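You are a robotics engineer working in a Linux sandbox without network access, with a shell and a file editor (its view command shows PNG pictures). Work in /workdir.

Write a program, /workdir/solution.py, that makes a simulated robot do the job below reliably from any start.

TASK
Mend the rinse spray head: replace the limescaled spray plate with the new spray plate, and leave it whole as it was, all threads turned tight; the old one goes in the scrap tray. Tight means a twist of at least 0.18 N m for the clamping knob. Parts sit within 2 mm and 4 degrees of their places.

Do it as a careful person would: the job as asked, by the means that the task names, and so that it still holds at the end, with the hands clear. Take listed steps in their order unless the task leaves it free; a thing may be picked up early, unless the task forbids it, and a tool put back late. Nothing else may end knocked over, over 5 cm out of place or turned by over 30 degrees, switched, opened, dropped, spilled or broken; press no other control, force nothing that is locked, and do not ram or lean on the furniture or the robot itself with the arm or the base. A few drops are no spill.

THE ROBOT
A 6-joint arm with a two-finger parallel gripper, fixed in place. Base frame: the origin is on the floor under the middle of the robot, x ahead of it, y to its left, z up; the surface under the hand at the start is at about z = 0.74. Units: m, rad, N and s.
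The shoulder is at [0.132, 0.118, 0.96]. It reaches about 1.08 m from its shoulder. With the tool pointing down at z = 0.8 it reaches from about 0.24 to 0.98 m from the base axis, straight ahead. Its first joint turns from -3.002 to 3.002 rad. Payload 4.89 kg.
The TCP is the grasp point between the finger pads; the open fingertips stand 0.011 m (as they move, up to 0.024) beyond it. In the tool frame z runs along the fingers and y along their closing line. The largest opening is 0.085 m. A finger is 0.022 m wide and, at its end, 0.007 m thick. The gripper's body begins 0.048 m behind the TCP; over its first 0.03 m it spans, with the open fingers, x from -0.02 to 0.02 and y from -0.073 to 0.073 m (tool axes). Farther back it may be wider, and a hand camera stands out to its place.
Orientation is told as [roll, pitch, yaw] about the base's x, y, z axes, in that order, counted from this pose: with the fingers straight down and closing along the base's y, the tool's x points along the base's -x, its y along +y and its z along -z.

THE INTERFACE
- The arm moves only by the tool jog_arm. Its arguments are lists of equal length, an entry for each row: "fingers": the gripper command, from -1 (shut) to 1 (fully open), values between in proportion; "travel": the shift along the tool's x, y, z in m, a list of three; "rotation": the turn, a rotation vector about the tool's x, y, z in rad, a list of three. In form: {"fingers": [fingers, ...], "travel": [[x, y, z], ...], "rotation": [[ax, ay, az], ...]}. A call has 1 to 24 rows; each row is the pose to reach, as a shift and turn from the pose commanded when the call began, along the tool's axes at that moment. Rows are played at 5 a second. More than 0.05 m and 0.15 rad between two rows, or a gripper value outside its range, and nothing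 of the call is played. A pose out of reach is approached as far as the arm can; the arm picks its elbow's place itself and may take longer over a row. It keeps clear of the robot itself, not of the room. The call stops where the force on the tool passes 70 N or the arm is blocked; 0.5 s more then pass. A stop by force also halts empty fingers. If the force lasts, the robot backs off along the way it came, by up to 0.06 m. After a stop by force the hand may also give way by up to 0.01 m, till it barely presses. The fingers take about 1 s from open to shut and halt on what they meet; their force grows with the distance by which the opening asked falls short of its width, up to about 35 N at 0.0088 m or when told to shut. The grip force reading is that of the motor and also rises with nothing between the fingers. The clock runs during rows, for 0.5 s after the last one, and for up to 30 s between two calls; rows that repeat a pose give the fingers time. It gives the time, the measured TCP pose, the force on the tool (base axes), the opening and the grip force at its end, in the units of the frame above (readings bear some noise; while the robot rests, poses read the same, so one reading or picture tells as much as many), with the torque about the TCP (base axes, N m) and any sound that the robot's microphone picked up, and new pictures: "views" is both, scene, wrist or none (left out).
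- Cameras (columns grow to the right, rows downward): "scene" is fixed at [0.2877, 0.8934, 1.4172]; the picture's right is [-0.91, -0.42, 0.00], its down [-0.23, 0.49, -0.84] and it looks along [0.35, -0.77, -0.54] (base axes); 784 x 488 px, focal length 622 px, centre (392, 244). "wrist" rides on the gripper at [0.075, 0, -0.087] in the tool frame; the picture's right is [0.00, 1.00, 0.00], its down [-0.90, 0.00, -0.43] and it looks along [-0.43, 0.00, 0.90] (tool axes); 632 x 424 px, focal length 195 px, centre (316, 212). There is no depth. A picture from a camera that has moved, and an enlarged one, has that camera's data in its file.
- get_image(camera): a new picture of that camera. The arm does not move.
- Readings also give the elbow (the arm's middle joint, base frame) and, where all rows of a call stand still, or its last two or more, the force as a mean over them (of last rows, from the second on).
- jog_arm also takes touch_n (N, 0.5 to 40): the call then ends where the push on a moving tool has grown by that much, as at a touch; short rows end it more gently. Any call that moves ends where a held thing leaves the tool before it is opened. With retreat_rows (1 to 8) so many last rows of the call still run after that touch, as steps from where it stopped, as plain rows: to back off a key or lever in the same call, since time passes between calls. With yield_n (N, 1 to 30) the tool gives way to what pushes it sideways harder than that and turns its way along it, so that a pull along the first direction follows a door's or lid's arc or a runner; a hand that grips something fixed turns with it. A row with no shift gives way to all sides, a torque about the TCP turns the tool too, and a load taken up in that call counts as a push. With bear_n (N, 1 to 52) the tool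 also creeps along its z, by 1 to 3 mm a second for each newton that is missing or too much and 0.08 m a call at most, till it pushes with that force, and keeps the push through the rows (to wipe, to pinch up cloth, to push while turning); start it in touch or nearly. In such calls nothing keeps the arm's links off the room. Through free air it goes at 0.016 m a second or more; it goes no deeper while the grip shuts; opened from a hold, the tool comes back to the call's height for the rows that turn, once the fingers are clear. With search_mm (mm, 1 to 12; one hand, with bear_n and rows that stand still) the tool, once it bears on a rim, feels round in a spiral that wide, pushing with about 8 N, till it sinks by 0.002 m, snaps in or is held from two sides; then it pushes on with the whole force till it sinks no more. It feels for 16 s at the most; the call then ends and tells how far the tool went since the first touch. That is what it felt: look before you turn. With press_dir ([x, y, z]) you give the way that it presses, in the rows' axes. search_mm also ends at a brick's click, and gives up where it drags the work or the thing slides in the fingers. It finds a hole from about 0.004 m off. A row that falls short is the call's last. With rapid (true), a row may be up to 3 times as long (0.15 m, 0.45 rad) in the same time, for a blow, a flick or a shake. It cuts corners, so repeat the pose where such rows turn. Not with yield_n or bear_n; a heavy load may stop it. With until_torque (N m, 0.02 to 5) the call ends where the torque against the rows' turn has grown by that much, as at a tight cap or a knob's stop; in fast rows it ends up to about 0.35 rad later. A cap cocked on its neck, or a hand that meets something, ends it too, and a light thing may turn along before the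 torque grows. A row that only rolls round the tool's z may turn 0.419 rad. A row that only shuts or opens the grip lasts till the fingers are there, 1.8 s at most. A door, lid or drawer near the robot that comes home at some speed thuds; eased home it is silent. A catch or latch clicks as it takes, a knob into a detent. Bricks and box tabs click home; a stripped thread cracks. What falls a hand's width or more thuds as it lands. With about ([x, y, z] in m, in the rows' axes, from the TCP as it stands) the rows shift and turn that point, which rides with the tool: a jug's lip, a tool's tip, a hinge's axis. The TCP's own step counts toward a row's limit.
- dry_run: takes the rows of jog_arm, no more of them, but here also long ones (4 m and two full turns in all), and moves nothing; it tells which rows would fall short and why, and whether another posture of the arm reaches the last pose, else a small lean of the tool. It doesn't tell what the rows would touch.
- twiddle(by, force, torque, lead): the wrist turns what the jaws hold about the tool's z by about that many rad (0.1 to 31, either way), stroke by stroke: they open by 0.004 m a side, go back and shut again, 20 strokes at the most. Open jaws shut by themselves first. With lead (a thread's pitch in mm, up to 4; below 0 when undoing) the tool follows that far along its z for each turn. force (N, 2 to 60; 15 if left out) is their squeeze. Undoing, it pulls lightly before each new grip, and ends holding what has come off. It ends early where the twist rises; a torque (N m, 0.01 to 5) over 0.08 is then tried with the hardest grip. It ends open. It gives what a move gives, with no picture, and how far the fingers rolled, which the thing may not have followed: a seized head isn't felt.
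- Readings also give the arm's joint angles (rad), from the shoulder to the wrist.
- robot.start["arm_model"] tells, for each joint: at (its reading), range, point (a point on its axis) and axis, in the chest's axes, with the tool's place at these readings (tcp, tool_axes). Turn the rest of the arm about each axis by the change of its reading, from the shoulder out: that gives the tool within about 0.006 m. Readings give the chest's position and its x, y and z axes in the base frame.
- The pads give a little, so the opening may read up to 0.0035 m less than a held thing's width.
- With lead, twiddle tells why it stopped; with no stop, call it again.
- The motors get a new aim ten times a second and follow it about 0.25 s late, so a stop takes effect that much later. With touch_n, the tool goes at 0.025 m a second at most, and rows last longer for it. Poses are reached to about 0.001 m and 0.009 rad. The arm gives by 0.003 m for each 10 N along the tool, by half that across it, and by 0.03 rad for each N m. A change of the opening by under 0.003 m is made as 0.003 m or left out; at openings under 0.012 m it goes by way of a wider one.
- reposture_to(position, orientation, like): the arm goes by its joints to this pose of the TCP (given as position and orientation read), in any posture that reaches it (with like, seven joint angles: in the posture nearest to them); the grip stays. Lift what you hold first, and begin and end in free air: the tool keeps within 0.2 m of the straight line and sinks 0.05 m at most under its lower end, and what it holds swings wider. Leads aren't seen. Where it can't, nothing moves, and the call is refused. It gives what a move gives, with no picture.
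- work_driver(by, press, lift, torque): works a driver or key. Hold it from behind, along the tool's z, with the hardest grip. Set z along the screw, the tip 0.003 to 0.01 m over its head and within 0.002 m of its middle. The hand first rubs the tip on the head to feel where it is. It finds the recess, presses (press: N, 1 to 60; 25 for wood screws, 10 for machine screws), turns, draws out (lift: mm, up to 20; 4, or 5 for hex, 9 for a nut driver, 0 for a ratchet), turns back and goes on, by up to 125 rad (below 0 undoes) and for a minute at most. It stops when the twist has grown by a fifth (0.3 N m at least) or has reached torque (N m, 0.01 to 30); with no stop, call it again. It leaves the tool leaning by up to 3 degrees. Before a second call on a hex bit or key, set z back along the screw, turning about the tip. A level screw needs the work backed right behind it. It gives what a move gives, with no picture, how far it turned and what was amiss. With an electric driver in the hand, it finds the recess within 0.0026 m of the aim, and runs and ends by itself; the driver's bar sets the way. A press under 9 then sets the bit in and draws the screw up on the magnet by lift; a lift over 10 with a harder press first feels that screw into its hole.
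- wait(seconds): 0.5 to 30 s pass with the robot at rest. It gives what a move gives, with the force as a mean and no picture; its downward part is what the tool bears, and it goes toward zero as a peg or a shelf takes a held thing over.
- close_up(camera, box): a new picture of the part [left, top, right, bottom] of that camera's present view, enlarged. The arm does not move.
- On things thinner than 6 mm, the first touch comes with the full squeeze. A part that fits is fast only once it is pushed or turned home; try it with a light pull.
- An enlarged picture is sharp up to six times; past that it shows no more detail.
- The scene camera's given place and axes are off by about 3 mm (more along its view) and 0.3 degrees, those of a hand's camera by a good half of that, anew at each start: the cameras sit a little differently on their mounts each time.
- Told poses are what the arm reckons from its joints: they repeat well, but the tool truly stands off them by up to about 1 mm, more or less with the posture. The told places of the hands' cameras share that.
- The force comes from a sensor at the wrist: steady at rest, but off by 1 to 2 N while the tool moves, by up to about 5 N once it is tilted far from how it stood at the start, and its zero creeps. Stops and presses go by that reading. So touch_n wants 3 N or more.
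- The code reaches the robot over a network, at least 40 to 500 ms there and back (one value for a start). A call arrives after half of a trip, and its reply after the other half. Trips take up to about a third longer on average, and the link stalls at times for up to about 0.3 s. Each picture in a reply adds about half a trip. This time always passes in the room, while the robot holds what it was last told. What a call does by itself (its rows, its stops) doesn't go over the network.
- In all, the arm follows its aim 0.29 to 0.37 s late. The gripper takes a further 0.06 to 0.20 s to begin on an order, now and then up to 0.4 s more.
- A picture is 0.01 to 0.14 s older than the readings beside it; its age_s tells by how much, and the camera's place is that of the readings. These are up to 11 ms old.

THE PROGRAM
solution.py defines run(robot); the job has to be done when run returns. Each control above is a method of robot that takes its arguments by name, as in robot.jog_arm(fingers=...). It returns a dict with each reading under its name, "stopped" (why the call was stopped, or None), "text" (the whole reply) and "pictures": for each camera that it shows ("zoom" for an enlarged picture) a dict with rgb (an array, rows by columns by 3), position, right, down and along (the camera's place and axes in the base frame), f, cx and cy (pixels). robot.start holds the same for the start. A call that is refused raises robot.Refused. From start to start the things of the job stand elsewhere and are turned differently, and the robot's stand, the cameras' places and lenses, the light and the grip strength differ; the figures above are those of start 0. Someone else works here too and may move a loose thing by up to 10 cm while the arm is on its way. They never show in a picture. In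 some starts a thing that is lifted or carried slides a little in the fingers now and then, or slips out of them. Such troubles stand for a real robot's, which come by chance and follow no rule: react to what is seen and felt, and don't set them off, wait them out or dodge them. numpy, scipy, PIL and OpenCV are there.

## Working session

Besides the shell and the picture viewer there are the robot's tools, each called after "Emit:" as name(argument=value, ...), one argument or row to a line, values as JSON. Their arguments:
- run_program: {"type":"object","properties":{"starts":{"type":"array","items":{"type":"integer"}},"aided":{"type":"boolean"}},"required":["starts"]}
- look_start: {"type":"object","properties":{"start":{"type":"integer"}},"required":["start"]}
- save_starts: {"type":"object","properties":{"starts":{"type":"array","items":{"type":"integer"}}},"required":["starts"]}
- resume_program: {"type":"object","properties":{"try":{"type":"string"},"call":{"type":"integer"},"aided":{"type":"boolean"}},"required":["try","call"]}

Start 0 reads:
clock: 0.0
position: [0.5674, -0.1507, 1.1291]
orientation: [0.0, -0.001, 0.0]
wrist_force: [0.0, 0.0, 0.0]
ft_torque: [0.0, 0.0, 0.0]
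width: 0.0853
grasp_force: 0.0
joint angles: [-0.545, 0.047, 0.0, 1.559, 1.606, 1.571, -0.545]
elbow: [0.081, -0.004, 1.3849]
chest position: [-0.0, 0.0001, 0.96]
chest axes: [[1.0, 0.0, 0.0], [0.0, 1.0, 0.0], [0.0, 0.0, 1.0]]
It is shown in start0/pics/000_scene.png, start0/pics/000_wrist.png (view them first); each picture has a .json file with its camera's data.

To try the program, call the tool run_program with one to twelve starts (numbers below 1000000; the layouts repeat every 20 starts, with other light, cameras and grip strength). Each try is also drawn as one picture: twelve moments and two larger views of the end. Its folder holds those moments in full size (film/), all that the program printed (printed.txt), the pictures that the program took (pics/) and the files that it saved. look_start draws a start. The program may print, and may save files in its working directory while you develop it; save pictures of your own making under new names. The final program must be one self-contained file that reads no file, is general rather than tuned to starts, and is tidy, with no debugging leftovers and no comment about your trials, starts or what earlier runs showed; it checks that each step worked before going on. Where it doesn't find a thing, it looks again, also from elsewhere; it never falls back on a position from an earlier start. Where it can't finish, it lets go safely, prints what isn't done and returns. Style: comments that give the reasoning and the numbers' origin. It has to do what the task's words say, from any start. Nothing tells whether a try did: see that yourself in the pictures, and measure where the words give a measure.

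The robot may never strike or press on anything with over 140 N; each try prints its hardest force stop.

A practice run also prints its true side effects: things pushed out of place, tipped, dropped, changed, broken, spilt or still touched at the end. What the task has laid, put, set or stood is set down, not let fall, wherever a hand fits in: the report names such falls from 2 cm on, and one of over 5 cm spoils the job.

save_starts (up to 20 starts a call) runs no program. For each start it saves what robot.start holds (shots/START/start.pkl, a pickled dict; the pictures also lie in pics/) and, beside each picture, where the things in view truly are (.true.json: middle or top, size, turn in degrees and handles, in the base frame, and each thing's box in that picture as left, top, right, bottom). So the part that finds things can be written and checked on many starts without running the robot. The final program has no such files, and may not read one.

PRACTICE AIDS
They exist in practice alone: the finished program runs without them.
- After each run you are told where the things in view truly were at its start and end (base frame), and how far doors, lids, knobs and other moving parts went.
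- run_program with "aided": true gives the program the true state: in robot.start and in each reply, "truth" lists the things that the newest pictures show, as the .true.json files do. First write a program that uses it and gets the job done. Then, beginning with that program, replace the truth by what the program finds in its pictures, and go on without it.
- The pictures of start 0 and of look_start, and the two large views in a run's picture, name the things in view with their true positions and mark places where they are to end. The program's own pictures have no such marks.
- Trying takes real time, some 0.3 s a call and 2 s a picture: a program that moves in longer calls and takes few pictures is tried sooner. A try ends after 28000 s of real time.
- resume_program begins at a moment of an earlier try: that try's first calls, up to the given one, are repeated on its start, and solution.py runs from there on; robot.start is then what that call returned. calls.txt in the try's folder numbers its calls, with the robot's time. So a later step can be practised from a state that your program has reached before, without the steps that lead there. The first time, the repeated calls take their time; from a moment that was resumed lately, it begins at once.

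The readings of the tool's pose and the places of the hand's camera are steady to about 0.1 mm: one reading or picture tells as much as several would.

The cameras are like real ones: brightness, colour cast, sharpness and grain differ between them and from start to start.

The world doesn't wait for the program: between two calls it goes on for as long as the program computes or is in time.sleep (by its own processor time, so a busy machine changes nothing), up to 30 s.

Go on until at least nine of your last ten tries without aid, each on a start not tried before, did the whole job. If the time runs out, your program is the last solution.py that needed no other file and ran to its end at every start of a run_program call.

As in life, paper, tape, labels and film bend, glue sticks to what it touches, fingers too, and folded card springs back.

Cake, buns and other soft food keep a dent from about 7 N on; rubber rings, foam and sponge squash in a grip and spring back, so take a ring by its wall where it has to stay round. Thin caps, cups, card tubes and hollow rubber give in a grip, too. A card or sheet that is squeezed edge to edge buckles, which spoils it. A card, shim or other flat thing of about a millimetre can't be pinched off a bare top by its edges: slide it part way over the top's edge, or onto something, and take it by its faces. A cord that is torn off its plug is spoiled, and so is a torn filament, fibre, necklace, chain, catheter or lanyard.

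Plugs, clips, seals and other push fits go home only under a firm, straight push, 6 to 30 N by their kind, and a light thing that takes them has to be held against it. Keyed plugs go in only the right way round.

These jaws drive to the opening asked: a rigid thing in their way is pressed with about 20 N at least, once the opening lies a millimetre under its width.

```bash
cd /workdir; ls -laR . | head -50; cat start0/pics/*.json; nproc; free -g; python3 -c "import sys, cv2, numpy, scipy; print(sys.version, cv2.__version__, numpy.__version__, scipy.__version__)"
```

```text
.:
total 16
drwxr-xr-x  4 agent agent 4096 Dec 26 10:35 .
drwxr-xr-x 22 root  root  4096 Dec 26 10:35 ..
drwxr-xr-x  2 agent agent 4096 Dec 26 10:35 pics
drwxr-xr-x  3 agent agent 4096 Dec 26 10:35 start0

./pics:
total 8
drwxr-xr-x 2 agent agent 4096 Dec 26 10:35 .
drwxr-xr-x 4 agent agent 4096 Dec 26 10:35 ..

./start0:
total 12
drwxr-xr-x 3 agent agent 4096 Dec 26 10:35 .
drwxr-xr-x 4 agent agent 4096 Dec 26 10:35 ..
drwxr-xr-x 2 agent agent 4096 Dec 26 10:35 pics

./start0/pics:
total 876
drwxr-xr-x 2 agent agent   4096 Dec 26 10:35 .
drwxr-xr-x 3 agent agent   4096 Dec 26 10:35 ..
-rw-r--r-- 1 agent agent    199 Jan  1  1970 000_scene.json
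-rw-r--r-- 1 agent agent 540304 Jan  1  1970 000_scene.png
-rw-r--r-- 1 agent agent    195 Jan  1  1970 000_wrist.json
-rw-r--r-- 1 agent agent 337573 Jan  1  1970 000_wrist.png
{"position": [0.2877, 0.8934, 1.4172], "right": [-0.9078, -0.4194, 0.0], "down": [-0.2257, 0.4885, -0.8428], "along": [0.3535, -0.7651, -0.5382], "f": 622.0, "cx": 392.0, "cy": 244.0, "age_s": 0.089}{"position": [0.492, -0.151, 1.2163], "right": [-0.0004, 1.0, 0.0012], "down": [0.9021, -0.0001, 0.4315], "along": [0.4315, 0.0013, -0.9021], "f": 195.0, "cx": 316.0, "cy": 212.0, "age_s": 0.069}2
               total        used        free      shared  buff/cache   available
Mem:               3           0           3           0           0           3
Swap:              0           0           0
3.13.15 (main, Aug  5 2026, 12:25:43) [GCC 15.3.0] 4.12.0 2.3.5 1.16.1
```

View /workdir/start0/pics/000_scene.png

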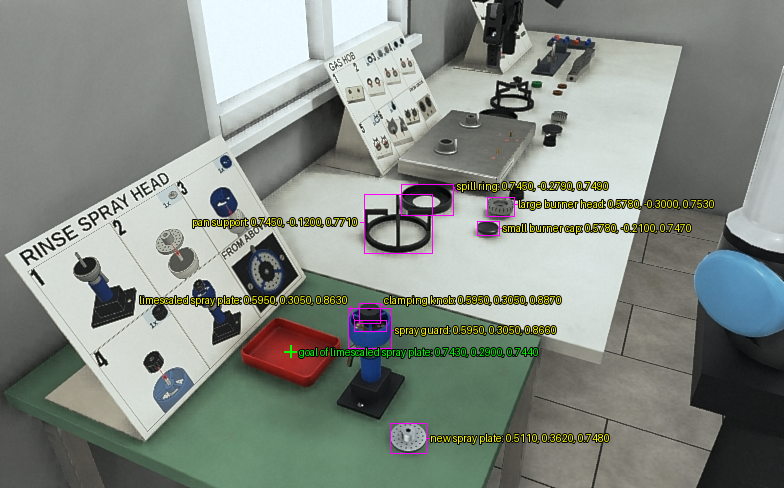

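View /workdir/start0/pics/000_wrist.png

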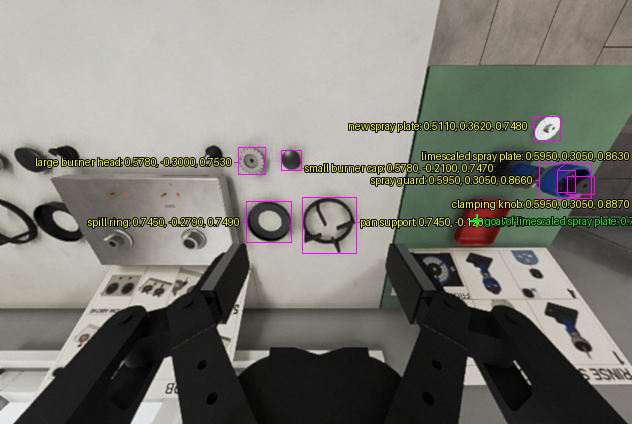

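Emit:
save_starts(
  starts=[0,1,2,3,4,5,6,7,8,9,10,11,12,13,14,15,16,17,18,19],
)

```text
shots/0: start.pkl, pics/000_scene.true.json, pics/000_wrist.true.json
shots/1: start.pkl, pics/000_scene.true.json, pics/000_wrist.true.json
shots/2: start.pkl, pics/000_scene.true.json, pics/000_wrist.true.json
shots/3: start.pkl, pics/000_scene.true.json, pics/000_wrist.true.json
shots/4: start.pkl, pics/000_scene.true.json, pics/000_wrist.true.json
shots/5: start.pkl, pics/000_scene.true.json, pics/000_wrist.true.json
shots/6: start.pkl, pics/000_scene.true.json, pics/000_wrist.true.json
shots/7: start.pkl, pics/000_scene.true.json, pics/000_wrist.true.json
shots/8: start.pkl, pics/000_scene.true.json, pics/000_wrist.true.json
shots/9: start.pkl, pics/000_scene.true.json, pics/000_wrist.true.json
shots/10: start.pkl, pics/000_scene.true.json, pics/000_wrist.true.json
shots/11: start.pkl, pics/000_scene.true.json, pics/000_wrist.true.json
shots/12: start.pkl, pics/000_scene.true.json, pics/000_wrist.true.json
shots/13: start.pkl, pics/000_scene.true.json, pics/000_wrist.true.json
shots/14: start.pkl, pics/000_scene.true.json, pics/000_wrist.true.json
shots/15: start.pkl, pics/000_scene.true.json, pics/000_wrist.true.json
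shots/16: start.pkl, pics/000_scene.true.json, pics/000_wrist.true.json
shots/17: start.pkl, pics/000_scene.true.json, pics/000_wrist.true.json
shots/18: start.pkl, pics/000_scene.true.json, pics/000_wrist.true.json
shots/19: start.pkl, pics/000_scene.true.json, pics/000_wrist.true.json
```

```bash
cd /workdir; ls -R shots/0; cat shots/0/pics/*.true.json; python3 -c "
import pickle
s=pickle.load(open('shots/0/start.pkl','rb'))
for k,v in s.items():
    if k!='pictures': print(k, repr(v))
for k,v in s['pictures'].items():
    print(k,{a:(b if a!='rgb' else b.shape) for a,b in v.items()})
"
mkdir -p my; python3 -c "
import pickle, numpy as np
from PIL import Image
for j in range(0,20,4):
    W=Image.new('RGB',(784*2,488*2))
    for i in range(4):
        s=pickle.load(open(f'shots/{j+i}/start.pkl','rb'))
        im=Image.fromarray(s['pictures']['scene']['rgb'])
        W.paste(im,((i%2)*784,(i//2)*488))
        print(j+i, im.size, s['position'], s['orientation'], s['pictures']['scene']['position'], s['pictures']['scene']['f'], s['pictures']['wrist']['f'], s['pictures']['wrist']['rgb'].shape)
    W.save(f'my/sc{j}.png')
"
```

```text
shots/0:
pics
start.pkl

shots/0/pics:
000_scene.json
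000_scene.png
000_scene.true.json
000_wrist.json
000_wrist.png
000_wrist.true.json
{"time_s": 0.0, "things": [{"name": "new spray plate", "centre": [0.511, 0.362, 0.748], "size": [0.049, 0.049, 0.016], "yaw": -74.0, "tilt": 0, "foot_top_z": [0.74, 0.756], "box": [390, 423, 426, 453]}, {"name": "spray guard", "centre": [0.595, 0.305, 0.866], "size": [0.059, 0.058, 0.026], "yaw": -90.0, "tilt": 0, "foot_top_z": [0.853, 0.879], "box": [348, 308, 391, 348]}, {"name": "clamping knob", "centre": [0.595, 0.305, 0.887], "size": [0.028, 0.028, 0.017], "yaw": -90.0, "tilt": 0, "foot_top_z": [0.879, 0.896], "box": [359, 303, 380, 323]}, {"name": "limescaled spray plate", "centre": [0.595, 0.305, 0.863], "size": [0.049, 0.049, 0.016], "yaw": -90.0, "tilt": 0, "foot_top_z": [0.855, 0.871], "box": [354, 320, 386, 331]}, {"name": "scrap tray", "top": [0.743, 0.29, 0.744], "size": [0.094, 0.124], "yaw": 88.0}, {"name": "small burner cap", "centre": [0.578, -0.21, 0.747], "size": [0.046, 0.046, 0.015], "yaw": -90.0, "tilt": 0, "foot_top_z": [0.74, 0.755], "box": [477, 221, 499, 235]}, {"name": "large burner head", "centre": [0.578, -0.3, 0.753], "size": [0.056, 0.056, 0.026], "yaw": -20.0, "tilt": 0, "foot_top_z": [0.74, 0.766], "box": [487, 197, 514, 216]}, {"name": "pan support", "centre": [0.745, -0.12, 0.771], "size": [0.138, 0.138, 0.062], "yaw": -110.0, "tilt": 0, "foot_top_z": [0.74, 0.802], "box": [364, 194, 432, 253]}, {"name": "spill ring", "centre": [0.745, -0.279, 0.749], "size": [0.118, 0.118, 0.018], "yaw": -90.0, "tilt": 0, "foot_top_z": [0.74, 0.758], "box": [401, 184, 453, 215]}]}{"time_s": 0.0, "things": [{"name": "new spray plate", "centre": [0.511, 0.362, 0.748], "size": [0.049, 0.049, 0.016], "yaw": -74.0, "tilt": 0, "foot_top_z": [0.74, 0.756], "box": [534, 116, 560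, 140]}, {"name": "spray guard", "centre": [0.595, 0.305, 0.866], "size": [0.059, 0.058, 0.026], "yaw": -90.0, "tilt": 0, "foot_top_z": [0.853, 0.879], "box": [539, 163, 591, 198]}, {"name": "clamping knob", "centre": [0.595, 0.305, 0.887], "size": [0.028, 0.028, 0.017], "yaw": -90.0, "tilt": 0, "foot_top_z": [0.879, 0.896], "box": [567, 176, 594, 194]}, {"name": "limescaled spray plate", "centre": [0.595, 0.305, 0.863], "size": [0.049, 0.049, 0.016], "yaw": -90.0, "tilt": 0, "foot_top_z": [0.855, 0.871], "box": [557, 170, 575, 192]}, {"name": "scrap tray", "top": [0.743, 0.29, 0.744], "size": [0.094, 0.124], "yaw": 88.0}, {"name": "small burner cap", "centre": [0.578, -0.21, 0.747], "size": [0.046, 0.046, 0.015], "yaw": -90.0, "tilt": 0, "foot_top_z": [0.74, 0.755], "box": [281, 150, 301, 170]}, {"name": "large burner head", "centre": [0.578, -0.3, 0.753], "size": [0.056, 0.056, 0.026], "yaw": -20.0, "tilt": 0, "foot_top_z": [0.74, 0.766], "box": [238, 147, 265, 174]}, {"name": "pan support", "centre": [0.745, -0.12, 0.771], "size": [0.138, 0.138, 0.062], "yaw": -110.0, "tilt": 0, "foot_top_z": [0.74, 0.802], "box": [302, 197, 356, 253]}, {"name": "spill ring", "centre": [0.745, -0.279, 0.749], "size": [0.118, 0.118, 0.018], "yaw": -90.0, "tilt": 0, "foot_top_z": [0.74, 0.758], "box": [246, 201, 291, 242]}]}stopped None
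text 'clock: 0.0\nposition: [0.5674, -0.1507, 1.1291]\norientation: [0.0, -0.001, 0.0]\nwrist_force: [0.0, 0.0, 0.0]\nft_torque: [0.0, 0.0, 0.0]\nwidth: 0.0853\ngrasp_force: 0.0\njoint angles: [-0.545, 0.047, 0.0, 1.559, 1.606, 1.571, -0.545]\nelbow: [0.081, -0.004, 1.3849]\nchest position: [-0.0, 0.0001, 0.96]\nchest axes: [[1.0, 0.0, 0.0], [0.0, 1.0, 0.0], [0.0, 0.0, 1.0]]'
clock 0.0
position [0.5674, -0.1507, 1.1291]
orientation [0.0, -0.001, 0.0]
wrist_force [0.0, 0.0, 0.0]
ft_torque [0.0, 0.0, 0.0]
width 0.0853
grasp_force 0.0
joint angles [-0.545, 0.047, 0.0, 1.559, 1.606, 1.571, -0.545]
elbow [0.081, -0.004, 1.3849]
chest position [-0.0, 0.0001, 0.96]
chest axes [[1.0, 0.0, 0.0], [0.0, 1.0, 0.0], [0.0, 0.0, 1.0]]
arm_model {'at': [-0.54472, 0.0473, 0.0, 1.55788, 1.60588, 1.57027, -0.54507], 'range': [[-2.96706, 2.96706], [-1.65806, 1.95477], [0.0, 0.0], [0.03491, 2.86234], [-1.15192, 4.76475], [-2.96706, 2.96706], [-3.05433, 3.05433]], 'point': [[0.06, 0.0, 0.0], [0.1315, 0.118, 0.0], [0.1315, 0.118, 0.0], [0.0808, -0.0044, 0.4245], [0.4159, -0.2074, 0.4111], [0.4817, -0.0988, 0.4111], [0.5673, -0.1506, 0.3112]], 'axis': [[0.0, 0.0, 1.0], [0.5181, 0.8553, 0.0], [0.0, 0.0, 0.0], [0.5181, 0.8553, 0.0], [-0.5181, -0.8553, 0.0], [-0.8553, 0.5181, -0.0008], [0.0009, 0.0001, -1.0]], 'slides': [False, False, False, False, False, False, False], 'tcp': [0.5674, -0.1506, 0.1691], 'tool_axes': [[-1.0, -0.0004, -0.0009], [-0.0004, 1.0, 0.0001], [0.0009, 0.0001, -1.0]]}
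scene {'position': array([0.2877, 0.8934, 1.4172]), 'right': array([-0.9078, -0.4194,  0.    ]), 'down': array([-0.2257,  0.4885, -0.8428]), 'along': array([ 0.3535, -0.7651, -0.5382]), 'f': 622.0, 'cx': 392.0, 'cy': 244.0, 'age_s': 0.089, 'rgb': (488, 784, 3)}
wrist {'position': array([ 0.492 , -0.151 ,  1.2163]), 'right': array([-4.0e-04,  1.0e+00,  1.2e-03]), 'down': array([ 9.021e-01, -1.000e-04,  4.315e-01]), 'along': array([ 0.4315,  0.0013, -0.9021]), 'f': 195.0, 'cx': 316.0, 'cy': 212.0, 'age_s': 0.069, 'rgb': (424, 632, 3)}
0 (784, 488) [0.5674, -0.1507, 1.1291] [0.0, -0.001, 0.0] [0.2877 0.8934 1.4172] 622.0 195.0 (424, 632, 3)
1 (784, 488) [0.4913, -0.2694, 1.1657] [0.0, -0.001, -0.002] [ 0.1231 -0.9307  1.6352] 670.4 195.0 (424, 632, 3)
2 (784, 488) [0.5651, -0.001, 1.1236] [0.0, -0.003, 0.002] [0.1161 0.7803 1.4248] 670.4 195.0 (424, 632, 3)
3 (784, 488) [0.4192, -0.2594, 1.1504] [0.0, 0.0, 0.0] [ 0.9684 -0.2637  1.478 ] 670.4 195.0 (424, 632, 3)
4 (784, 488) [0.303, -0.3094, 1.1616] [0.0, 0.0, 0.0] [ 0.0049 -1.0462  1.3798] 670.4 195.0 (424, 632, 3)
5 (784, 488) [0.5228, -0.202, 1.1418] [0.0, 0.0, -0.001] [0.2239 0.5124 1.618 ] 670.4 195.0 (424, 632, 3)
6 (784, 488) [0.3045, -0.3905, 1.1127] [0.0, 0.002, 0.0] [ 0.5519 -1.4388  1.6462] 670.4 195.0 (424, 632, 3)
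7 (784, 488) [0.4486, -0.2204, 1.1271] [-0.002, 0.002, 0.0] [0.0597 0.8897 1.7267] 670.4 195.0 (424, 632, 3)
8 (784, 488) [0.3834, 0.3632, 1.1548] [-0.002, 0.0, 0.0] [ 0.3824 -0.2777  1.4652] 670.4 195.0 (424, 632, 3)
9 (784, 488) [0.5564, -0.0663, 1.1271] [0.0, 0.0, -0.002] [ 0.3718 -0.5342  1.3546] 670.4 195.0 (424, 632, 3)
10 (784, 488) [0.5082, 0.3182, 1.132] [0.0, -0.002, 0.0] [0.3219 0.9641 1.4194] 670.4 195.0 (424, 632, 3)
11 (784, 488) [0.5548, -0.0803, 1.1679] [0.0, 0.0, 0.0] [0.1495 0.5507 1.5777] 670.4 195.0 (424, 632, 3)
12 (784, 488) [0.569, -0.1811, 1.1744] [0.0, 0.0, 0.0] [ 0.11   -0.3826  1.4511] 670.4 195.0 (424, 632, 3)
13 (784, 488) [0.5308, 0.1625, 1.1444] [-0.002, 0.0, 0.0] [0.2264 0.5615 1.5967] 670.4 195.0 (424, 632, 3)
14 (784, 488) [-0.1497, -0.7617, 1.0512] [-0.002, 0.002, 0.0] [ 0.7515 -0.1937  1.5003] 670.4 195.0 (424, 632, 3)
15 (784, 488) [0.3849, -0.4149, 1.0829] [0.0, 0.0, 0.0] [ 0.9648 -0.2377  1.4957] 670.4 195.0 (424, 632, 3)
16 (784, 488) [0.5547, 0.2668, 1.083] [0.0, 0.0, 0.0] [0.2011 0.6896 1.534 ] 670.4 195.0 (424, 632, 3)
17 (784, 488) [0.5219, -0.1301, 1.0803] [0.0, 0.0, 0.0] [0.377  0.6656 1.632 ] 670.4 195.0 (424, 632, 3)
18 (784, 488) [0.5604, 0.0183, 1.1073] [0.0, 0.0, 0.0] [0.3079 0.7718 1.5639] 670.4 195.0 (424, 632, 3)
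19 (784, 488) [0.6189, 0.062, 1.1567] [0.0, 0.0, 0.0] [0.2134 0.6197 1.6159] 670.4 195.0 (424, 632, 3)
```

View /workdir/my/sc0.png

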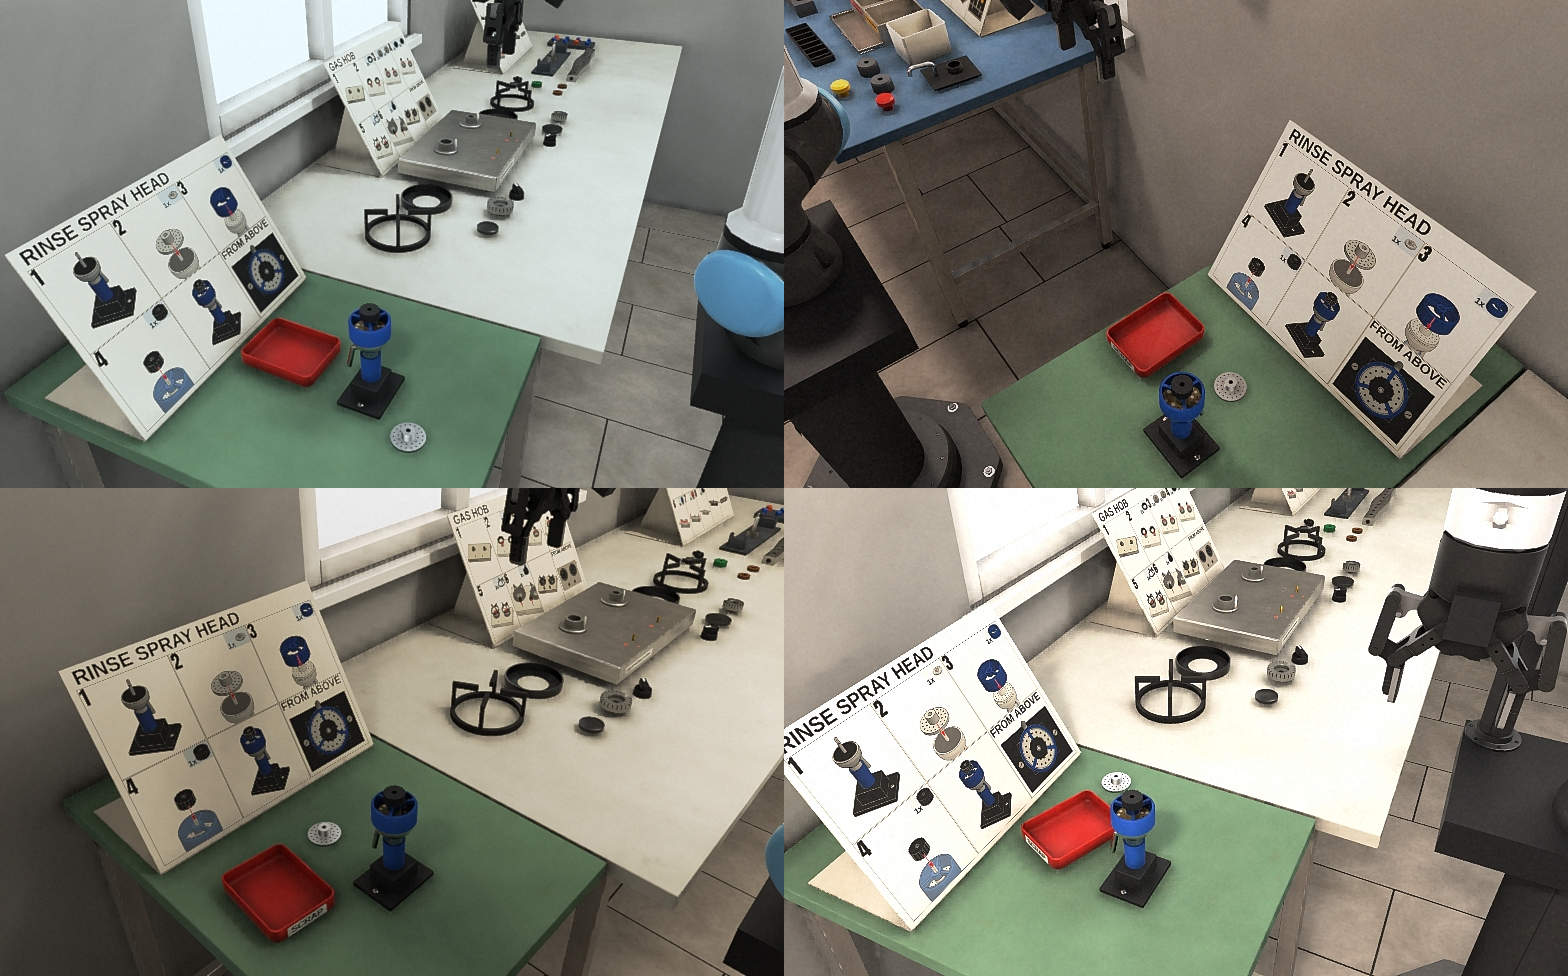

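View /workdir/my/sc4.png

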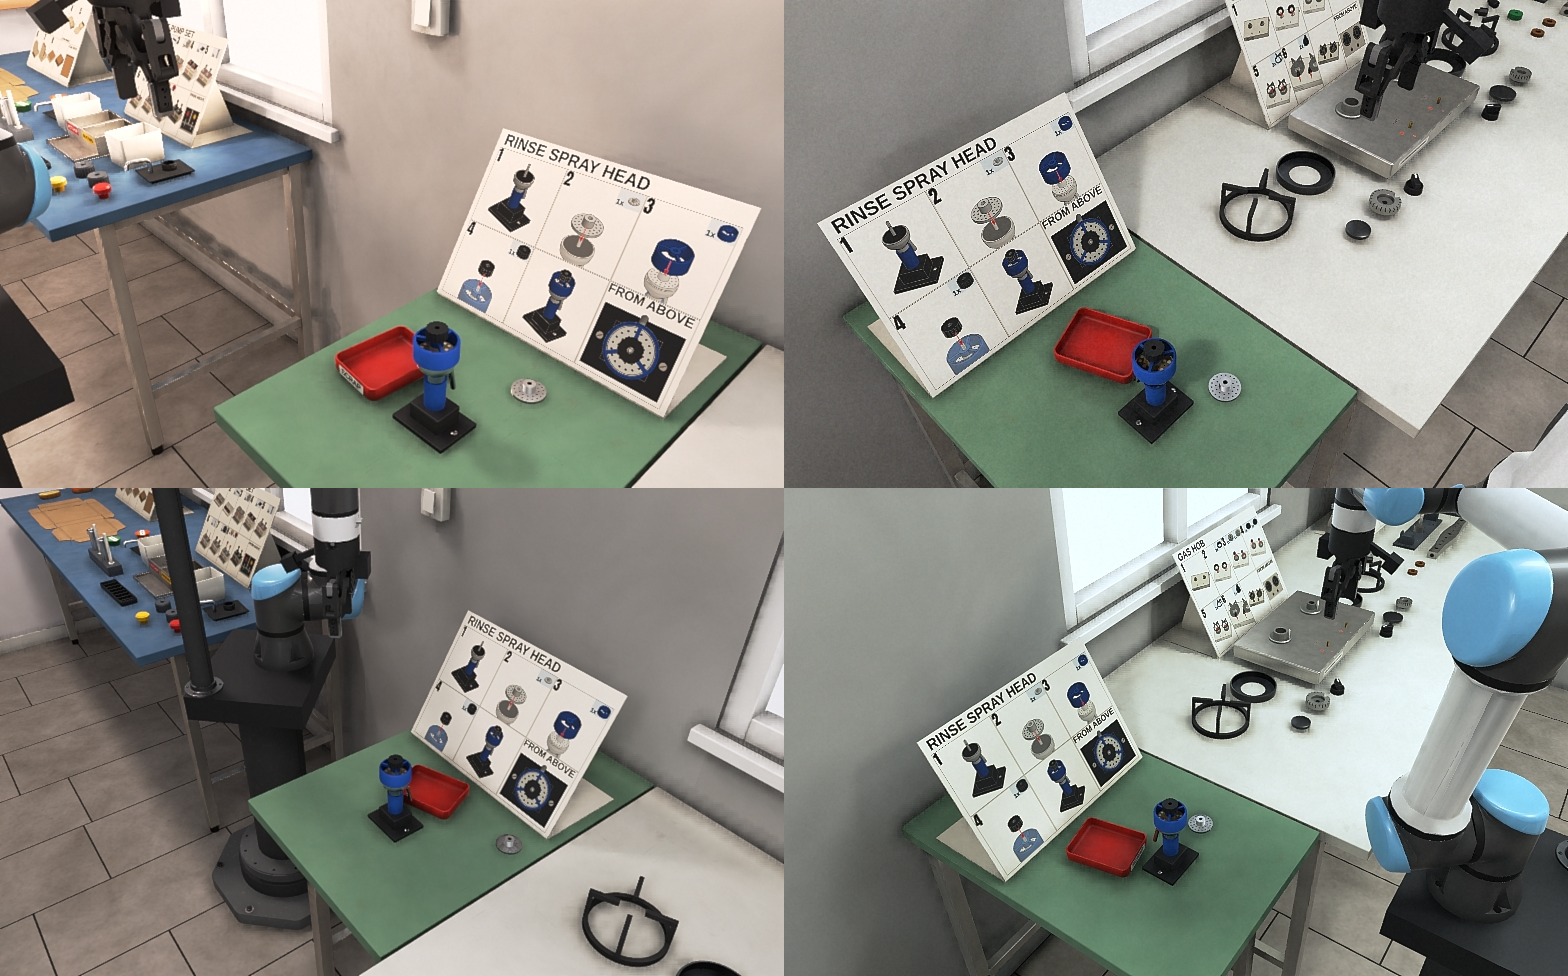

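View /workdir/my/sc8.png

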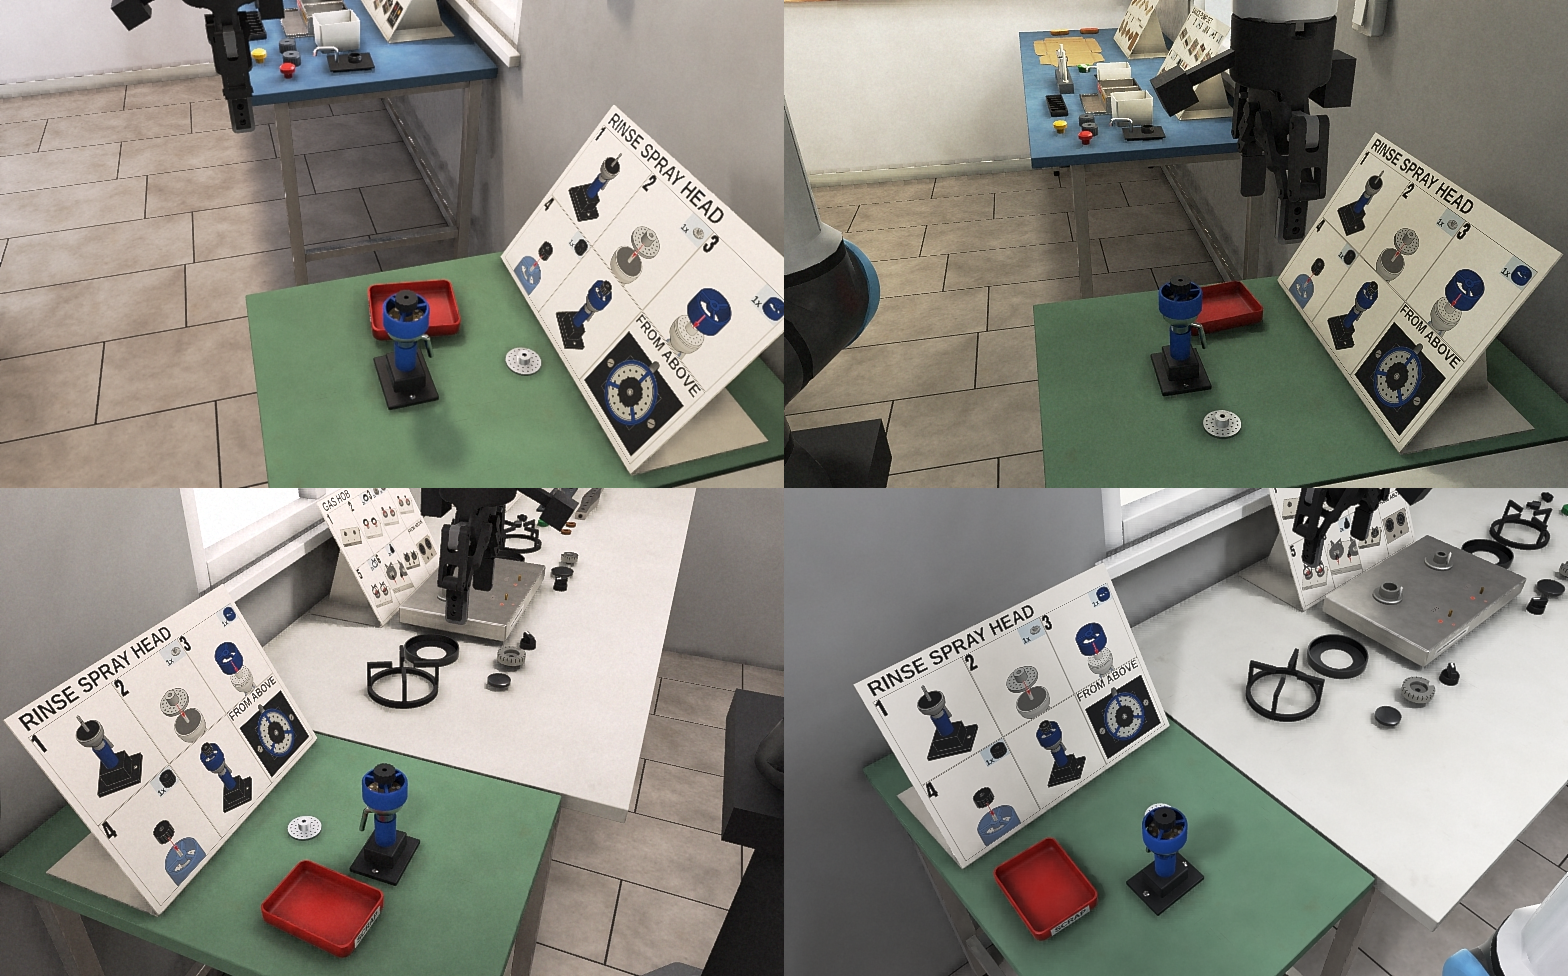

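View /workdir/my/sc12.png

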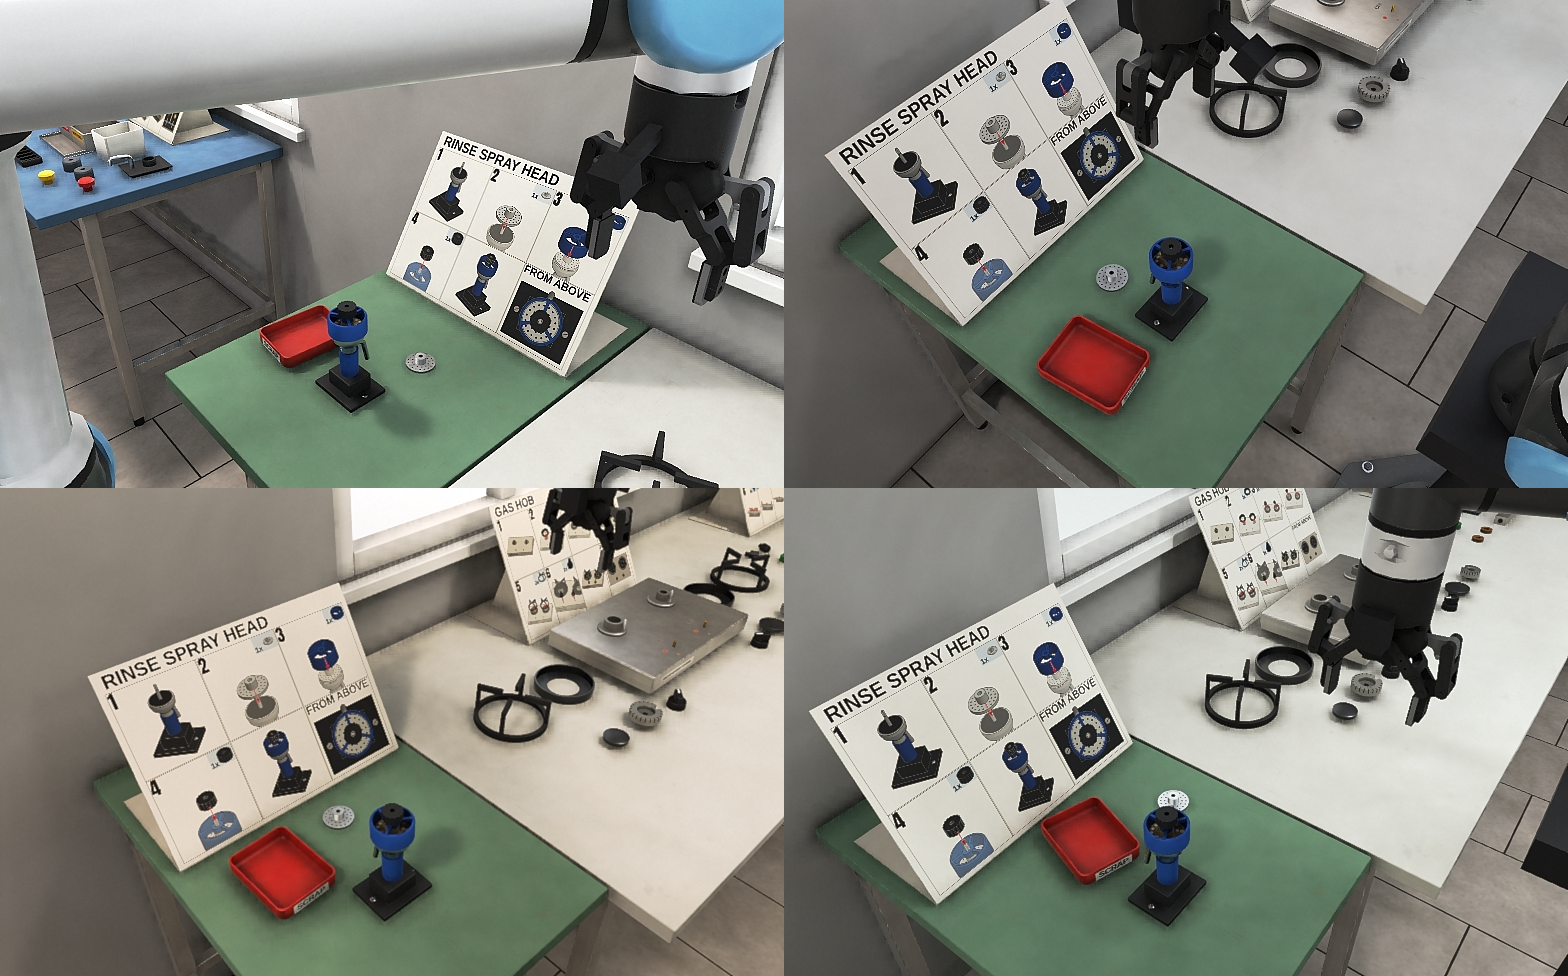

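View /workdir/my/sc16.png

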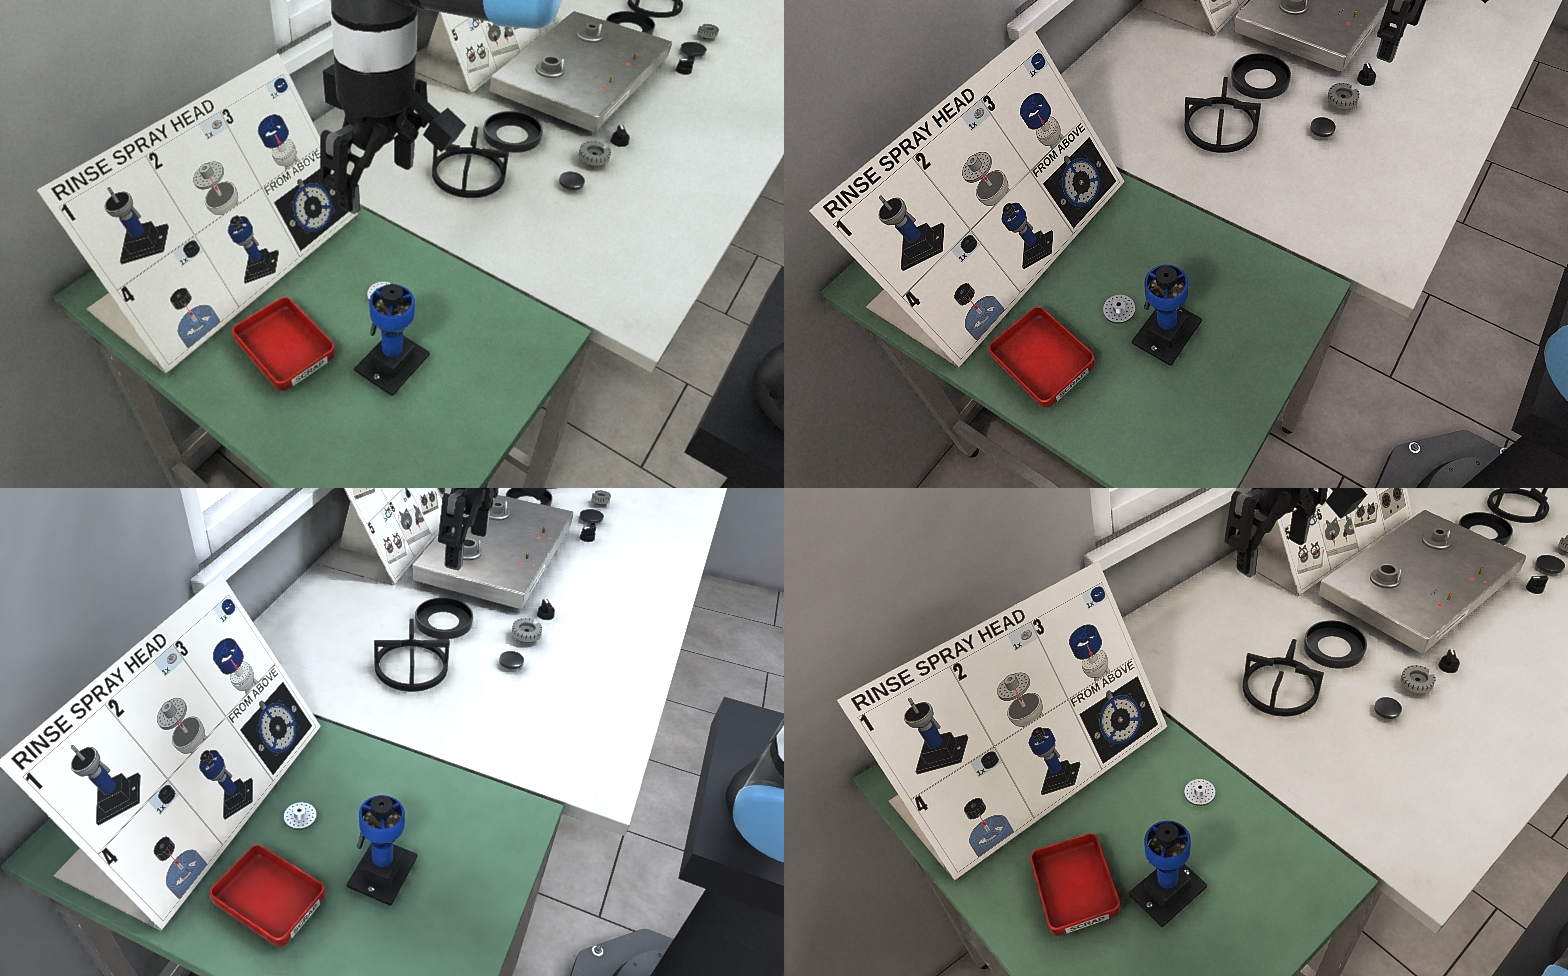

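```bash
cd /workdir; python3 -c "
import json
for i in range(20):
    t=json.load(open(f'shots/{i}/pics/000_scene.true.json'))['things']
    print('--',i)
    for x in t:
        if any(w in x['name'] for w in ['spray','knob','scrap','rinse']): print('  ',x['name'],x.get('centre',x.get('top')),x['size'],x['yaw'],x.get('foot_top_z'))
"
```

```text
-- 0
   new spray plate [0.511, 0.362, 0.748] [0.049, 0.049, 0.016] -74.0 [0.74, 0.756]
   spray guard [0.595, 0.305, 0.866] [0.059, 0.058, 0.026] -90.0 [0.853, 0.879]
   clamping knob [0.595, 0.305, 0.887] [0.028, 0.028, 0.017] -90.0 [0.879, 0.896]
   limescaled spray plate [0.595, 0.305, 0.863] [0.049, 0.049, 0.016] -90.0 [0.855, 0.871]
   scrap tray [0.743, 0.29, 0.744] [0.094, 0.124] 88.0 None
-- 1
   new spray plate [0.506, -0.573, 0.748] [0.049, 0.049, 0.016] 77.0 [0.74, 0.756]
   spray guard [0.395, -0.595, 0.866] [0.059, 0.058, 0.026] -90.0 [0.853, 0.879]
   clamping knob [0.395, -0.595, 0.887] [0.028, 0.028, 0.017] -90.0 [0.879, 0.896]
   limescaled spray plate [0.395, -0.595, 0.863] [0.049, 0.049, 0.016] -90.0 [0.855, 0.871]
   scrap tray [0.47, -0.434, 0.744] [0.094, 0.124] -88.0 None
-- 2
   new spray plate [0.68, 0.308, 0.748] [0.049, 0.049, 0.016] 26.0 [0.74, 0.756]
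   spray guard [0.545, 0.305, 0.866] [0.059, 0.058, 0.026] -90.0 [0.853, 0.879]
   clamping knob [0.545, 0.305, 0.887] [0.028, 0.028, 0.017] -90.0 [0.879, 0.896]
   limescaled spray plate [0.545, 0.305, 0.863] [0.049, 0.049, 0.016] -90.0 [0.855, 0.871]
   scrap tray [0.637, 0.431, 0.744] [0.094, 0.124] -95.0 None
-- 3
   new spray plate [0.236, -0.723, 0.748] [0.049, 0.049, 0.016] -61.0 [0.74, 0.756]
   spray guard [0.405, -0.595, 0.866] [0.059, 0.058, 0.026] 180.0 [0.853, 0.879]
   clamping knob [0.405, -0.595, 0.887] [0.028, 0.028, 0.017] 180.0 [0.879, 0.896]
   limescaled spray plate [0.405, -0.595, 0.863] [0.049, 0.049, 0.016] 180.0 [0.855, 0.871]
   scrap tray [0.369, -0.723, 0.744] [0.094, 0.124] 67.0 None
-- 4
   new spray plate [0.636, -0.644, 0.748] [0.049, 0.049, 0.016] 31.0 [0.74, 0.756]
   spray guard [0.495, -0.595, 0.866] [0.059, 0.058, 0.026] -90.0 [0.853, 0.879]
   clamping knob [0.495, -0.595, 0.887] [0.028, 0.028, 0.017] -90.0 [0.879, 0.896]
   limescaled spray plate [0.495, -0.595, 0.863] [0.049, 0.049, 0.016] -90.0 [0.855, 0.871]
   scrap tray [0.526, -0.471, 0.744] [0.094, 0.124] -96.0 None
-- 5
   new spray plate [0.545, 0.059, 0.748] [0.049, 0.049, 0.016] -174.0 [0.74, 0.756]
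   spray guard [0.595, 0.155, 0.866] [0.059, 0.058, 0.026] -90.0 [0.853, 0.879]
   clamping knob [0.595, 0.155, 0.887] [0.028, 0.028, 0.017] -90.0 [0.879, 0.896]
   limescaled spray plate [0.595, 0.155, 0.863] [0.049, 0.049, 0.016] -90.0 [0.855, 0.871]
   scrap tray [0.728, 0.135, 0.744] [0.094, 0.124] -68.0 None
-- 6
   new spray plate [0.635, -0.524, 0.748] [0.049, 0.049, 0.016] -114.0 [0.74, 0.756]
   spray guard [0.417, -0.495, 0.866] [0.059, 0.058, 0.026] -45.0 [0.853, 0.879]
   clamping knob [0.417, -0.495, 0.887] [0.028, 0.028, 0.017] -45.0 [0.879, 0.896]
   limescaled spray plate [0.417, -0.495, 0.863] [0.049, 0.049, 0.016] -45.0 [0.855, 0.871]
   scrap tray [0.477, -0.409, 0.744] [0.094, 0.124] -115.0 None
   scrap tray [0.477, -0.409, 0.752] [0.1, 0.13, 0.025] -115.0 [0.74, 0.765]
   spray head leaflet [0.626, -0.284, 0.873] [0.42, 0.193, 0.265] -46.0 [0.74, 1.005]
-- 7
   new spray plate [0.552, 0.091, 0.748] [0.049, 0.049, 0.016] -128.0 [0.74, 0.756]
   spray guard [0.545, 0.205, 0.866] [0.059, 0.058, 0.026] -90.0 [0.853, 0.879]
   clamping knob [0.545, 0.205, 0.887] [0.028, 0.028, 0.017] -90.0 [0.879, 0.896]
   limescaled spray plate [0.545, 0.205, 0.863] [0.049, 0.049, 0.016] -90.0 [0.855, 0.871]
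   scrap tray [0.662, 0.251, 0.744] [0.094, 0.124] -78.0 None
-- 8
   new spray plate [0.715, 0.294, 0.748] [0.049, 0.049, 0.016] 5.0 [0.74, 0.756]
   spray guard [0.545, 0.305, 0.866] [0.059, 0.058, 0.026] -90.0 [0.853, 0.879]
   clamping knob [0.545, 0.305, 0.887] [0.028, 0.028, 0.017] -90.0 [0.879, 0.896]
   limescaled spray plate [0.545, 0.305, 0.863] [0.049, 0.049, 0.016] -90.0 [0.855, 0.871]
   scrap tray [0.589, 0.423, 0.744] [0.094, 0.124] -98.0 None
-- 9
   new spray plate [0.574, 0.09, 0.748] [0.049, 0.049, 0.016] -104.0 [0.74, 0.756]
   spray guard [0.545, 0.205, 0.866] [0.059, 0.058, 0.026] -90.0 [0.853, 0.879]
   clamping knob [0.545, 0.205, 0.887] [0.028, 0.028, 0.017] -90.0 [0.879, 0.896]
   limescaled spray plate [0.545, 0.205, 0.863] [0.049, 0.049, 0.016] -90.0 [0.855, 0.871]
   scrap tray [0.636, 0.339, 0.744] [0.094, 0.124] -83.0 None
-- 10
   new spray plate [0.728, 0.349, 0.748] [0.049, 0.049, 0.016] 9.0 [0.74, 0.756]
   spray guard [0.595, 0.355, 0.866] [0.059, 0.058, 0.026] -90.0 [0.853, 0.879]
   clamping knob [0.595, 0.355, 0.887] [0.028, 0.028, 0.017] -90.0 [0.879, 0.896]
   limescaled spray plate [0.595, 0.355, 0.863] [0.049, 0.049, 0.016] -90.0 [0.855, 0.871]
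   scrap tray [0.628, 0.477, 0.744] [0.094, 0.124] -95.0 None
   scrap tray [0.628, 0.477, 0.752] [0.1, 0.13, 0.025] -95.0 [0.74, 0.765]
-- 11
   new spray plate [0.636, 0.134, 0.748] [0.049, 0.049, 0.016] 158.0 [0.74, 0.756]
   spray guard [0.545, 0.205, 0.866] [0.059, 0.058, 0.026] -90.0 [0.853, 0.879]
   clamping knob [0.545, 0.205, 0.887] [0.028, 0.028, 0.017] -90.0 [0.879, 0.896]
   limescaled spray plate [0.545, 0.205, 0.863] [0.049, 0.049, 0.016] -90.0 [0.855, 0.871]
   scrap tray [0.645, 0.341, 0.744] [0.094, 0.124] -94.0 None
-- 12
   new spray plate [0.718, 0.224, 0.748] [0.049, 0.049, 0.016] -156.0 [0.74, 0.756]
   spray guard [0.595, 0.255, 0.866] [0.059, 0.058, 0.026] -90.0 [0.853, 0.879]
   clamping knob [0.595, 0.255, 0.887] [0.028, 0.028, 0.017] -90.0 [0.879, 0.896]
   limescaled spray plate [0.595, 0.255, 0.863] [0.049, 0.049, 0.016] -90.0 [0.855, 0.871]
   scrap tray [0.612, 0.398, 0.744] [0.094, 0.124] -95.0 None
-- 13
   new spray plate [0.651, 0.168, 0.748] [0.049, 0.049, 0.016] 0.0 [0.74, 0.756]
   spray guard [0.545, 0.155, 0.866] [0.059, 0.058, 0.026] -90.0 [0.853, 0.879]
   clamping knob [0.545, 0.155, 0.887] [0.028, 0.028, 0.017] -90.0 [0.879, 0.896]
   limescaled spray plate [0.545, 0.155, 0.863] [0.049, 0.049, 0.016] -90.0 [0.855, 0.871]
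   scrap tray [0.571, 0.298, 0.744] [0.094, 0.124] -83.0 None
   scrap tray [0.571, 0.298, 0.752] [0.1, 0.13, 0.025] -83.0 [0.74, 0.765]
-- 14
   new spray plate [0.327, -0.805, 0.748] [0.049, 0.049, 0.016] -177.0 [0.74, 0.756]
   spray guard [0.355, -0.645, 0.866] [0.059, 0.058, 0.026] 180.0 [0.853, 0.879]
   clamping knob [0.355, -0.645, 0.887] [0.028, 0.028, 0.017] 180.0 [0.879, 0.896]
   limescaled spray plate [0.355, -0.645, 0.863] [0.049, 0.049, 0.016] 180.0 [0.855, 0.871]
   scrap tray [0.458, -0.765, 0.744] [0.094, 0.124] -177.0 None
-- 15
   new spray plate [0.361, -0.694, 0.748] [0.049, 0.049, 0.016] 66.0 [0.74, 0.756]
   spray guard [0.505, -0.595, 0.866] [0.059, 0.058, 0.026] -180.0 [0.853, 0.879]
   clamping knob [0.505, -0.595, 0.887] [0.028, 0.028, 0.017] -180.0 [0.879, 0.896]
   limescaled spray plate [0.505, -0.595, 0.863] [0.049, 0.049, 0.016] -180.0 [0.855, 0.871]
   scrap tray [0.505, -0.738, 0.744] [0.094, 0.124] 163.0 None
-- 16
   new spray plate [0.635, 0.163, 0.748] [0.049, 0.049, 0.016] -66.0 [0.74, 0.756]
   spray guard [0.545, 0.255, 0.866] [0.059, 0.058, 0.026] -90.0 [0.853, 0.879]
   clamping knob [0.545, 0.255, 0.887] [0.028, 0.028, 0.017] -90.0 [0.879, 0.896]
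   limescaled spray plate [0.545, 0.255, 0.863] [0.049, 0.049, 0.016] -90.0 [0.855, 0.871]
   scrap tray [0.686, 0.331, 0.744] [0.094, 0.124] -101.0 None
   scrap tray [0.686, 0.331, 0.752] [0.1, 0.13, 0.025] -101.0 [0.74, 0.765]
   spray head leaflet [0.881, 0.257, 0.873] [0.42, 0.193, 0.265] -90.0 [0.74, 1.005]
-- 17
   new spray plate [0.728, 0.261, 0.748] [0.049, 0.049, 0.016] -145.0 [0.74, 0.756]
   spray guard [0.645, 0.255, 0.866] [0.059, 0.058, 0.026] -90.0 [0.853, 0.879]
   clamping knob [0.645, 0.255, 0.887] [0.028, 0.028, 0.017] -90.0 [0.879, 0.896]
   limescaled spray plate [0.645, 0.255, 0.863] [0.049, 0.049, 0.016] -90.0 [0.855, 0.871]
   scrap tray [0.774, 0.389, 0.744] [0.094, 0.124] -101.0 None
-- 18
   new spray plate [0.701, 0.272, 0.748] [0.049, 0.049, 0.016] -6.0 [0.74, 0.756]
   spray guard [0.545, 0.305, 0.866] [0.059, 0.058, 0.026] -90.0 [0.853, 0.879]
   clamping knob [0.545, 0.305, 0.887] [0.028, 0.028, 0.017] -90.0 [0.879, 0.896]
   limescaled spray plate [0.545, 0.305, 0.863] [0.049, 0.049, 0.016] -90.0 [0.855, 0.871]
   scrap tray [0.666, 0.412, 0.744] [0.094, 0.124] -98.0 None
-- 19
   new spray plate [0.633, 0.151, 0.748] [0.049, 0.049, 0.016] 119.0 [0.74, 0.756]
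   spray guard [0.545, 0.305, 0.866] [0.059, 0.058, 0.026] -90.0 [0.853, 0.879]
   clamping knob [0.545, 0.305, 0.887] [0.028, 0.028, 0.017] -90.0 [0.879, 0.896]
   limescaled spray plate [0.545, 0.305, 0.863] [0.049, 0.049, 0.016] -90.0 [0.855, 0.871]
   scrap tray [0.641, 0.396, 0.744] [0.094, 0.124] -113.0 None
```

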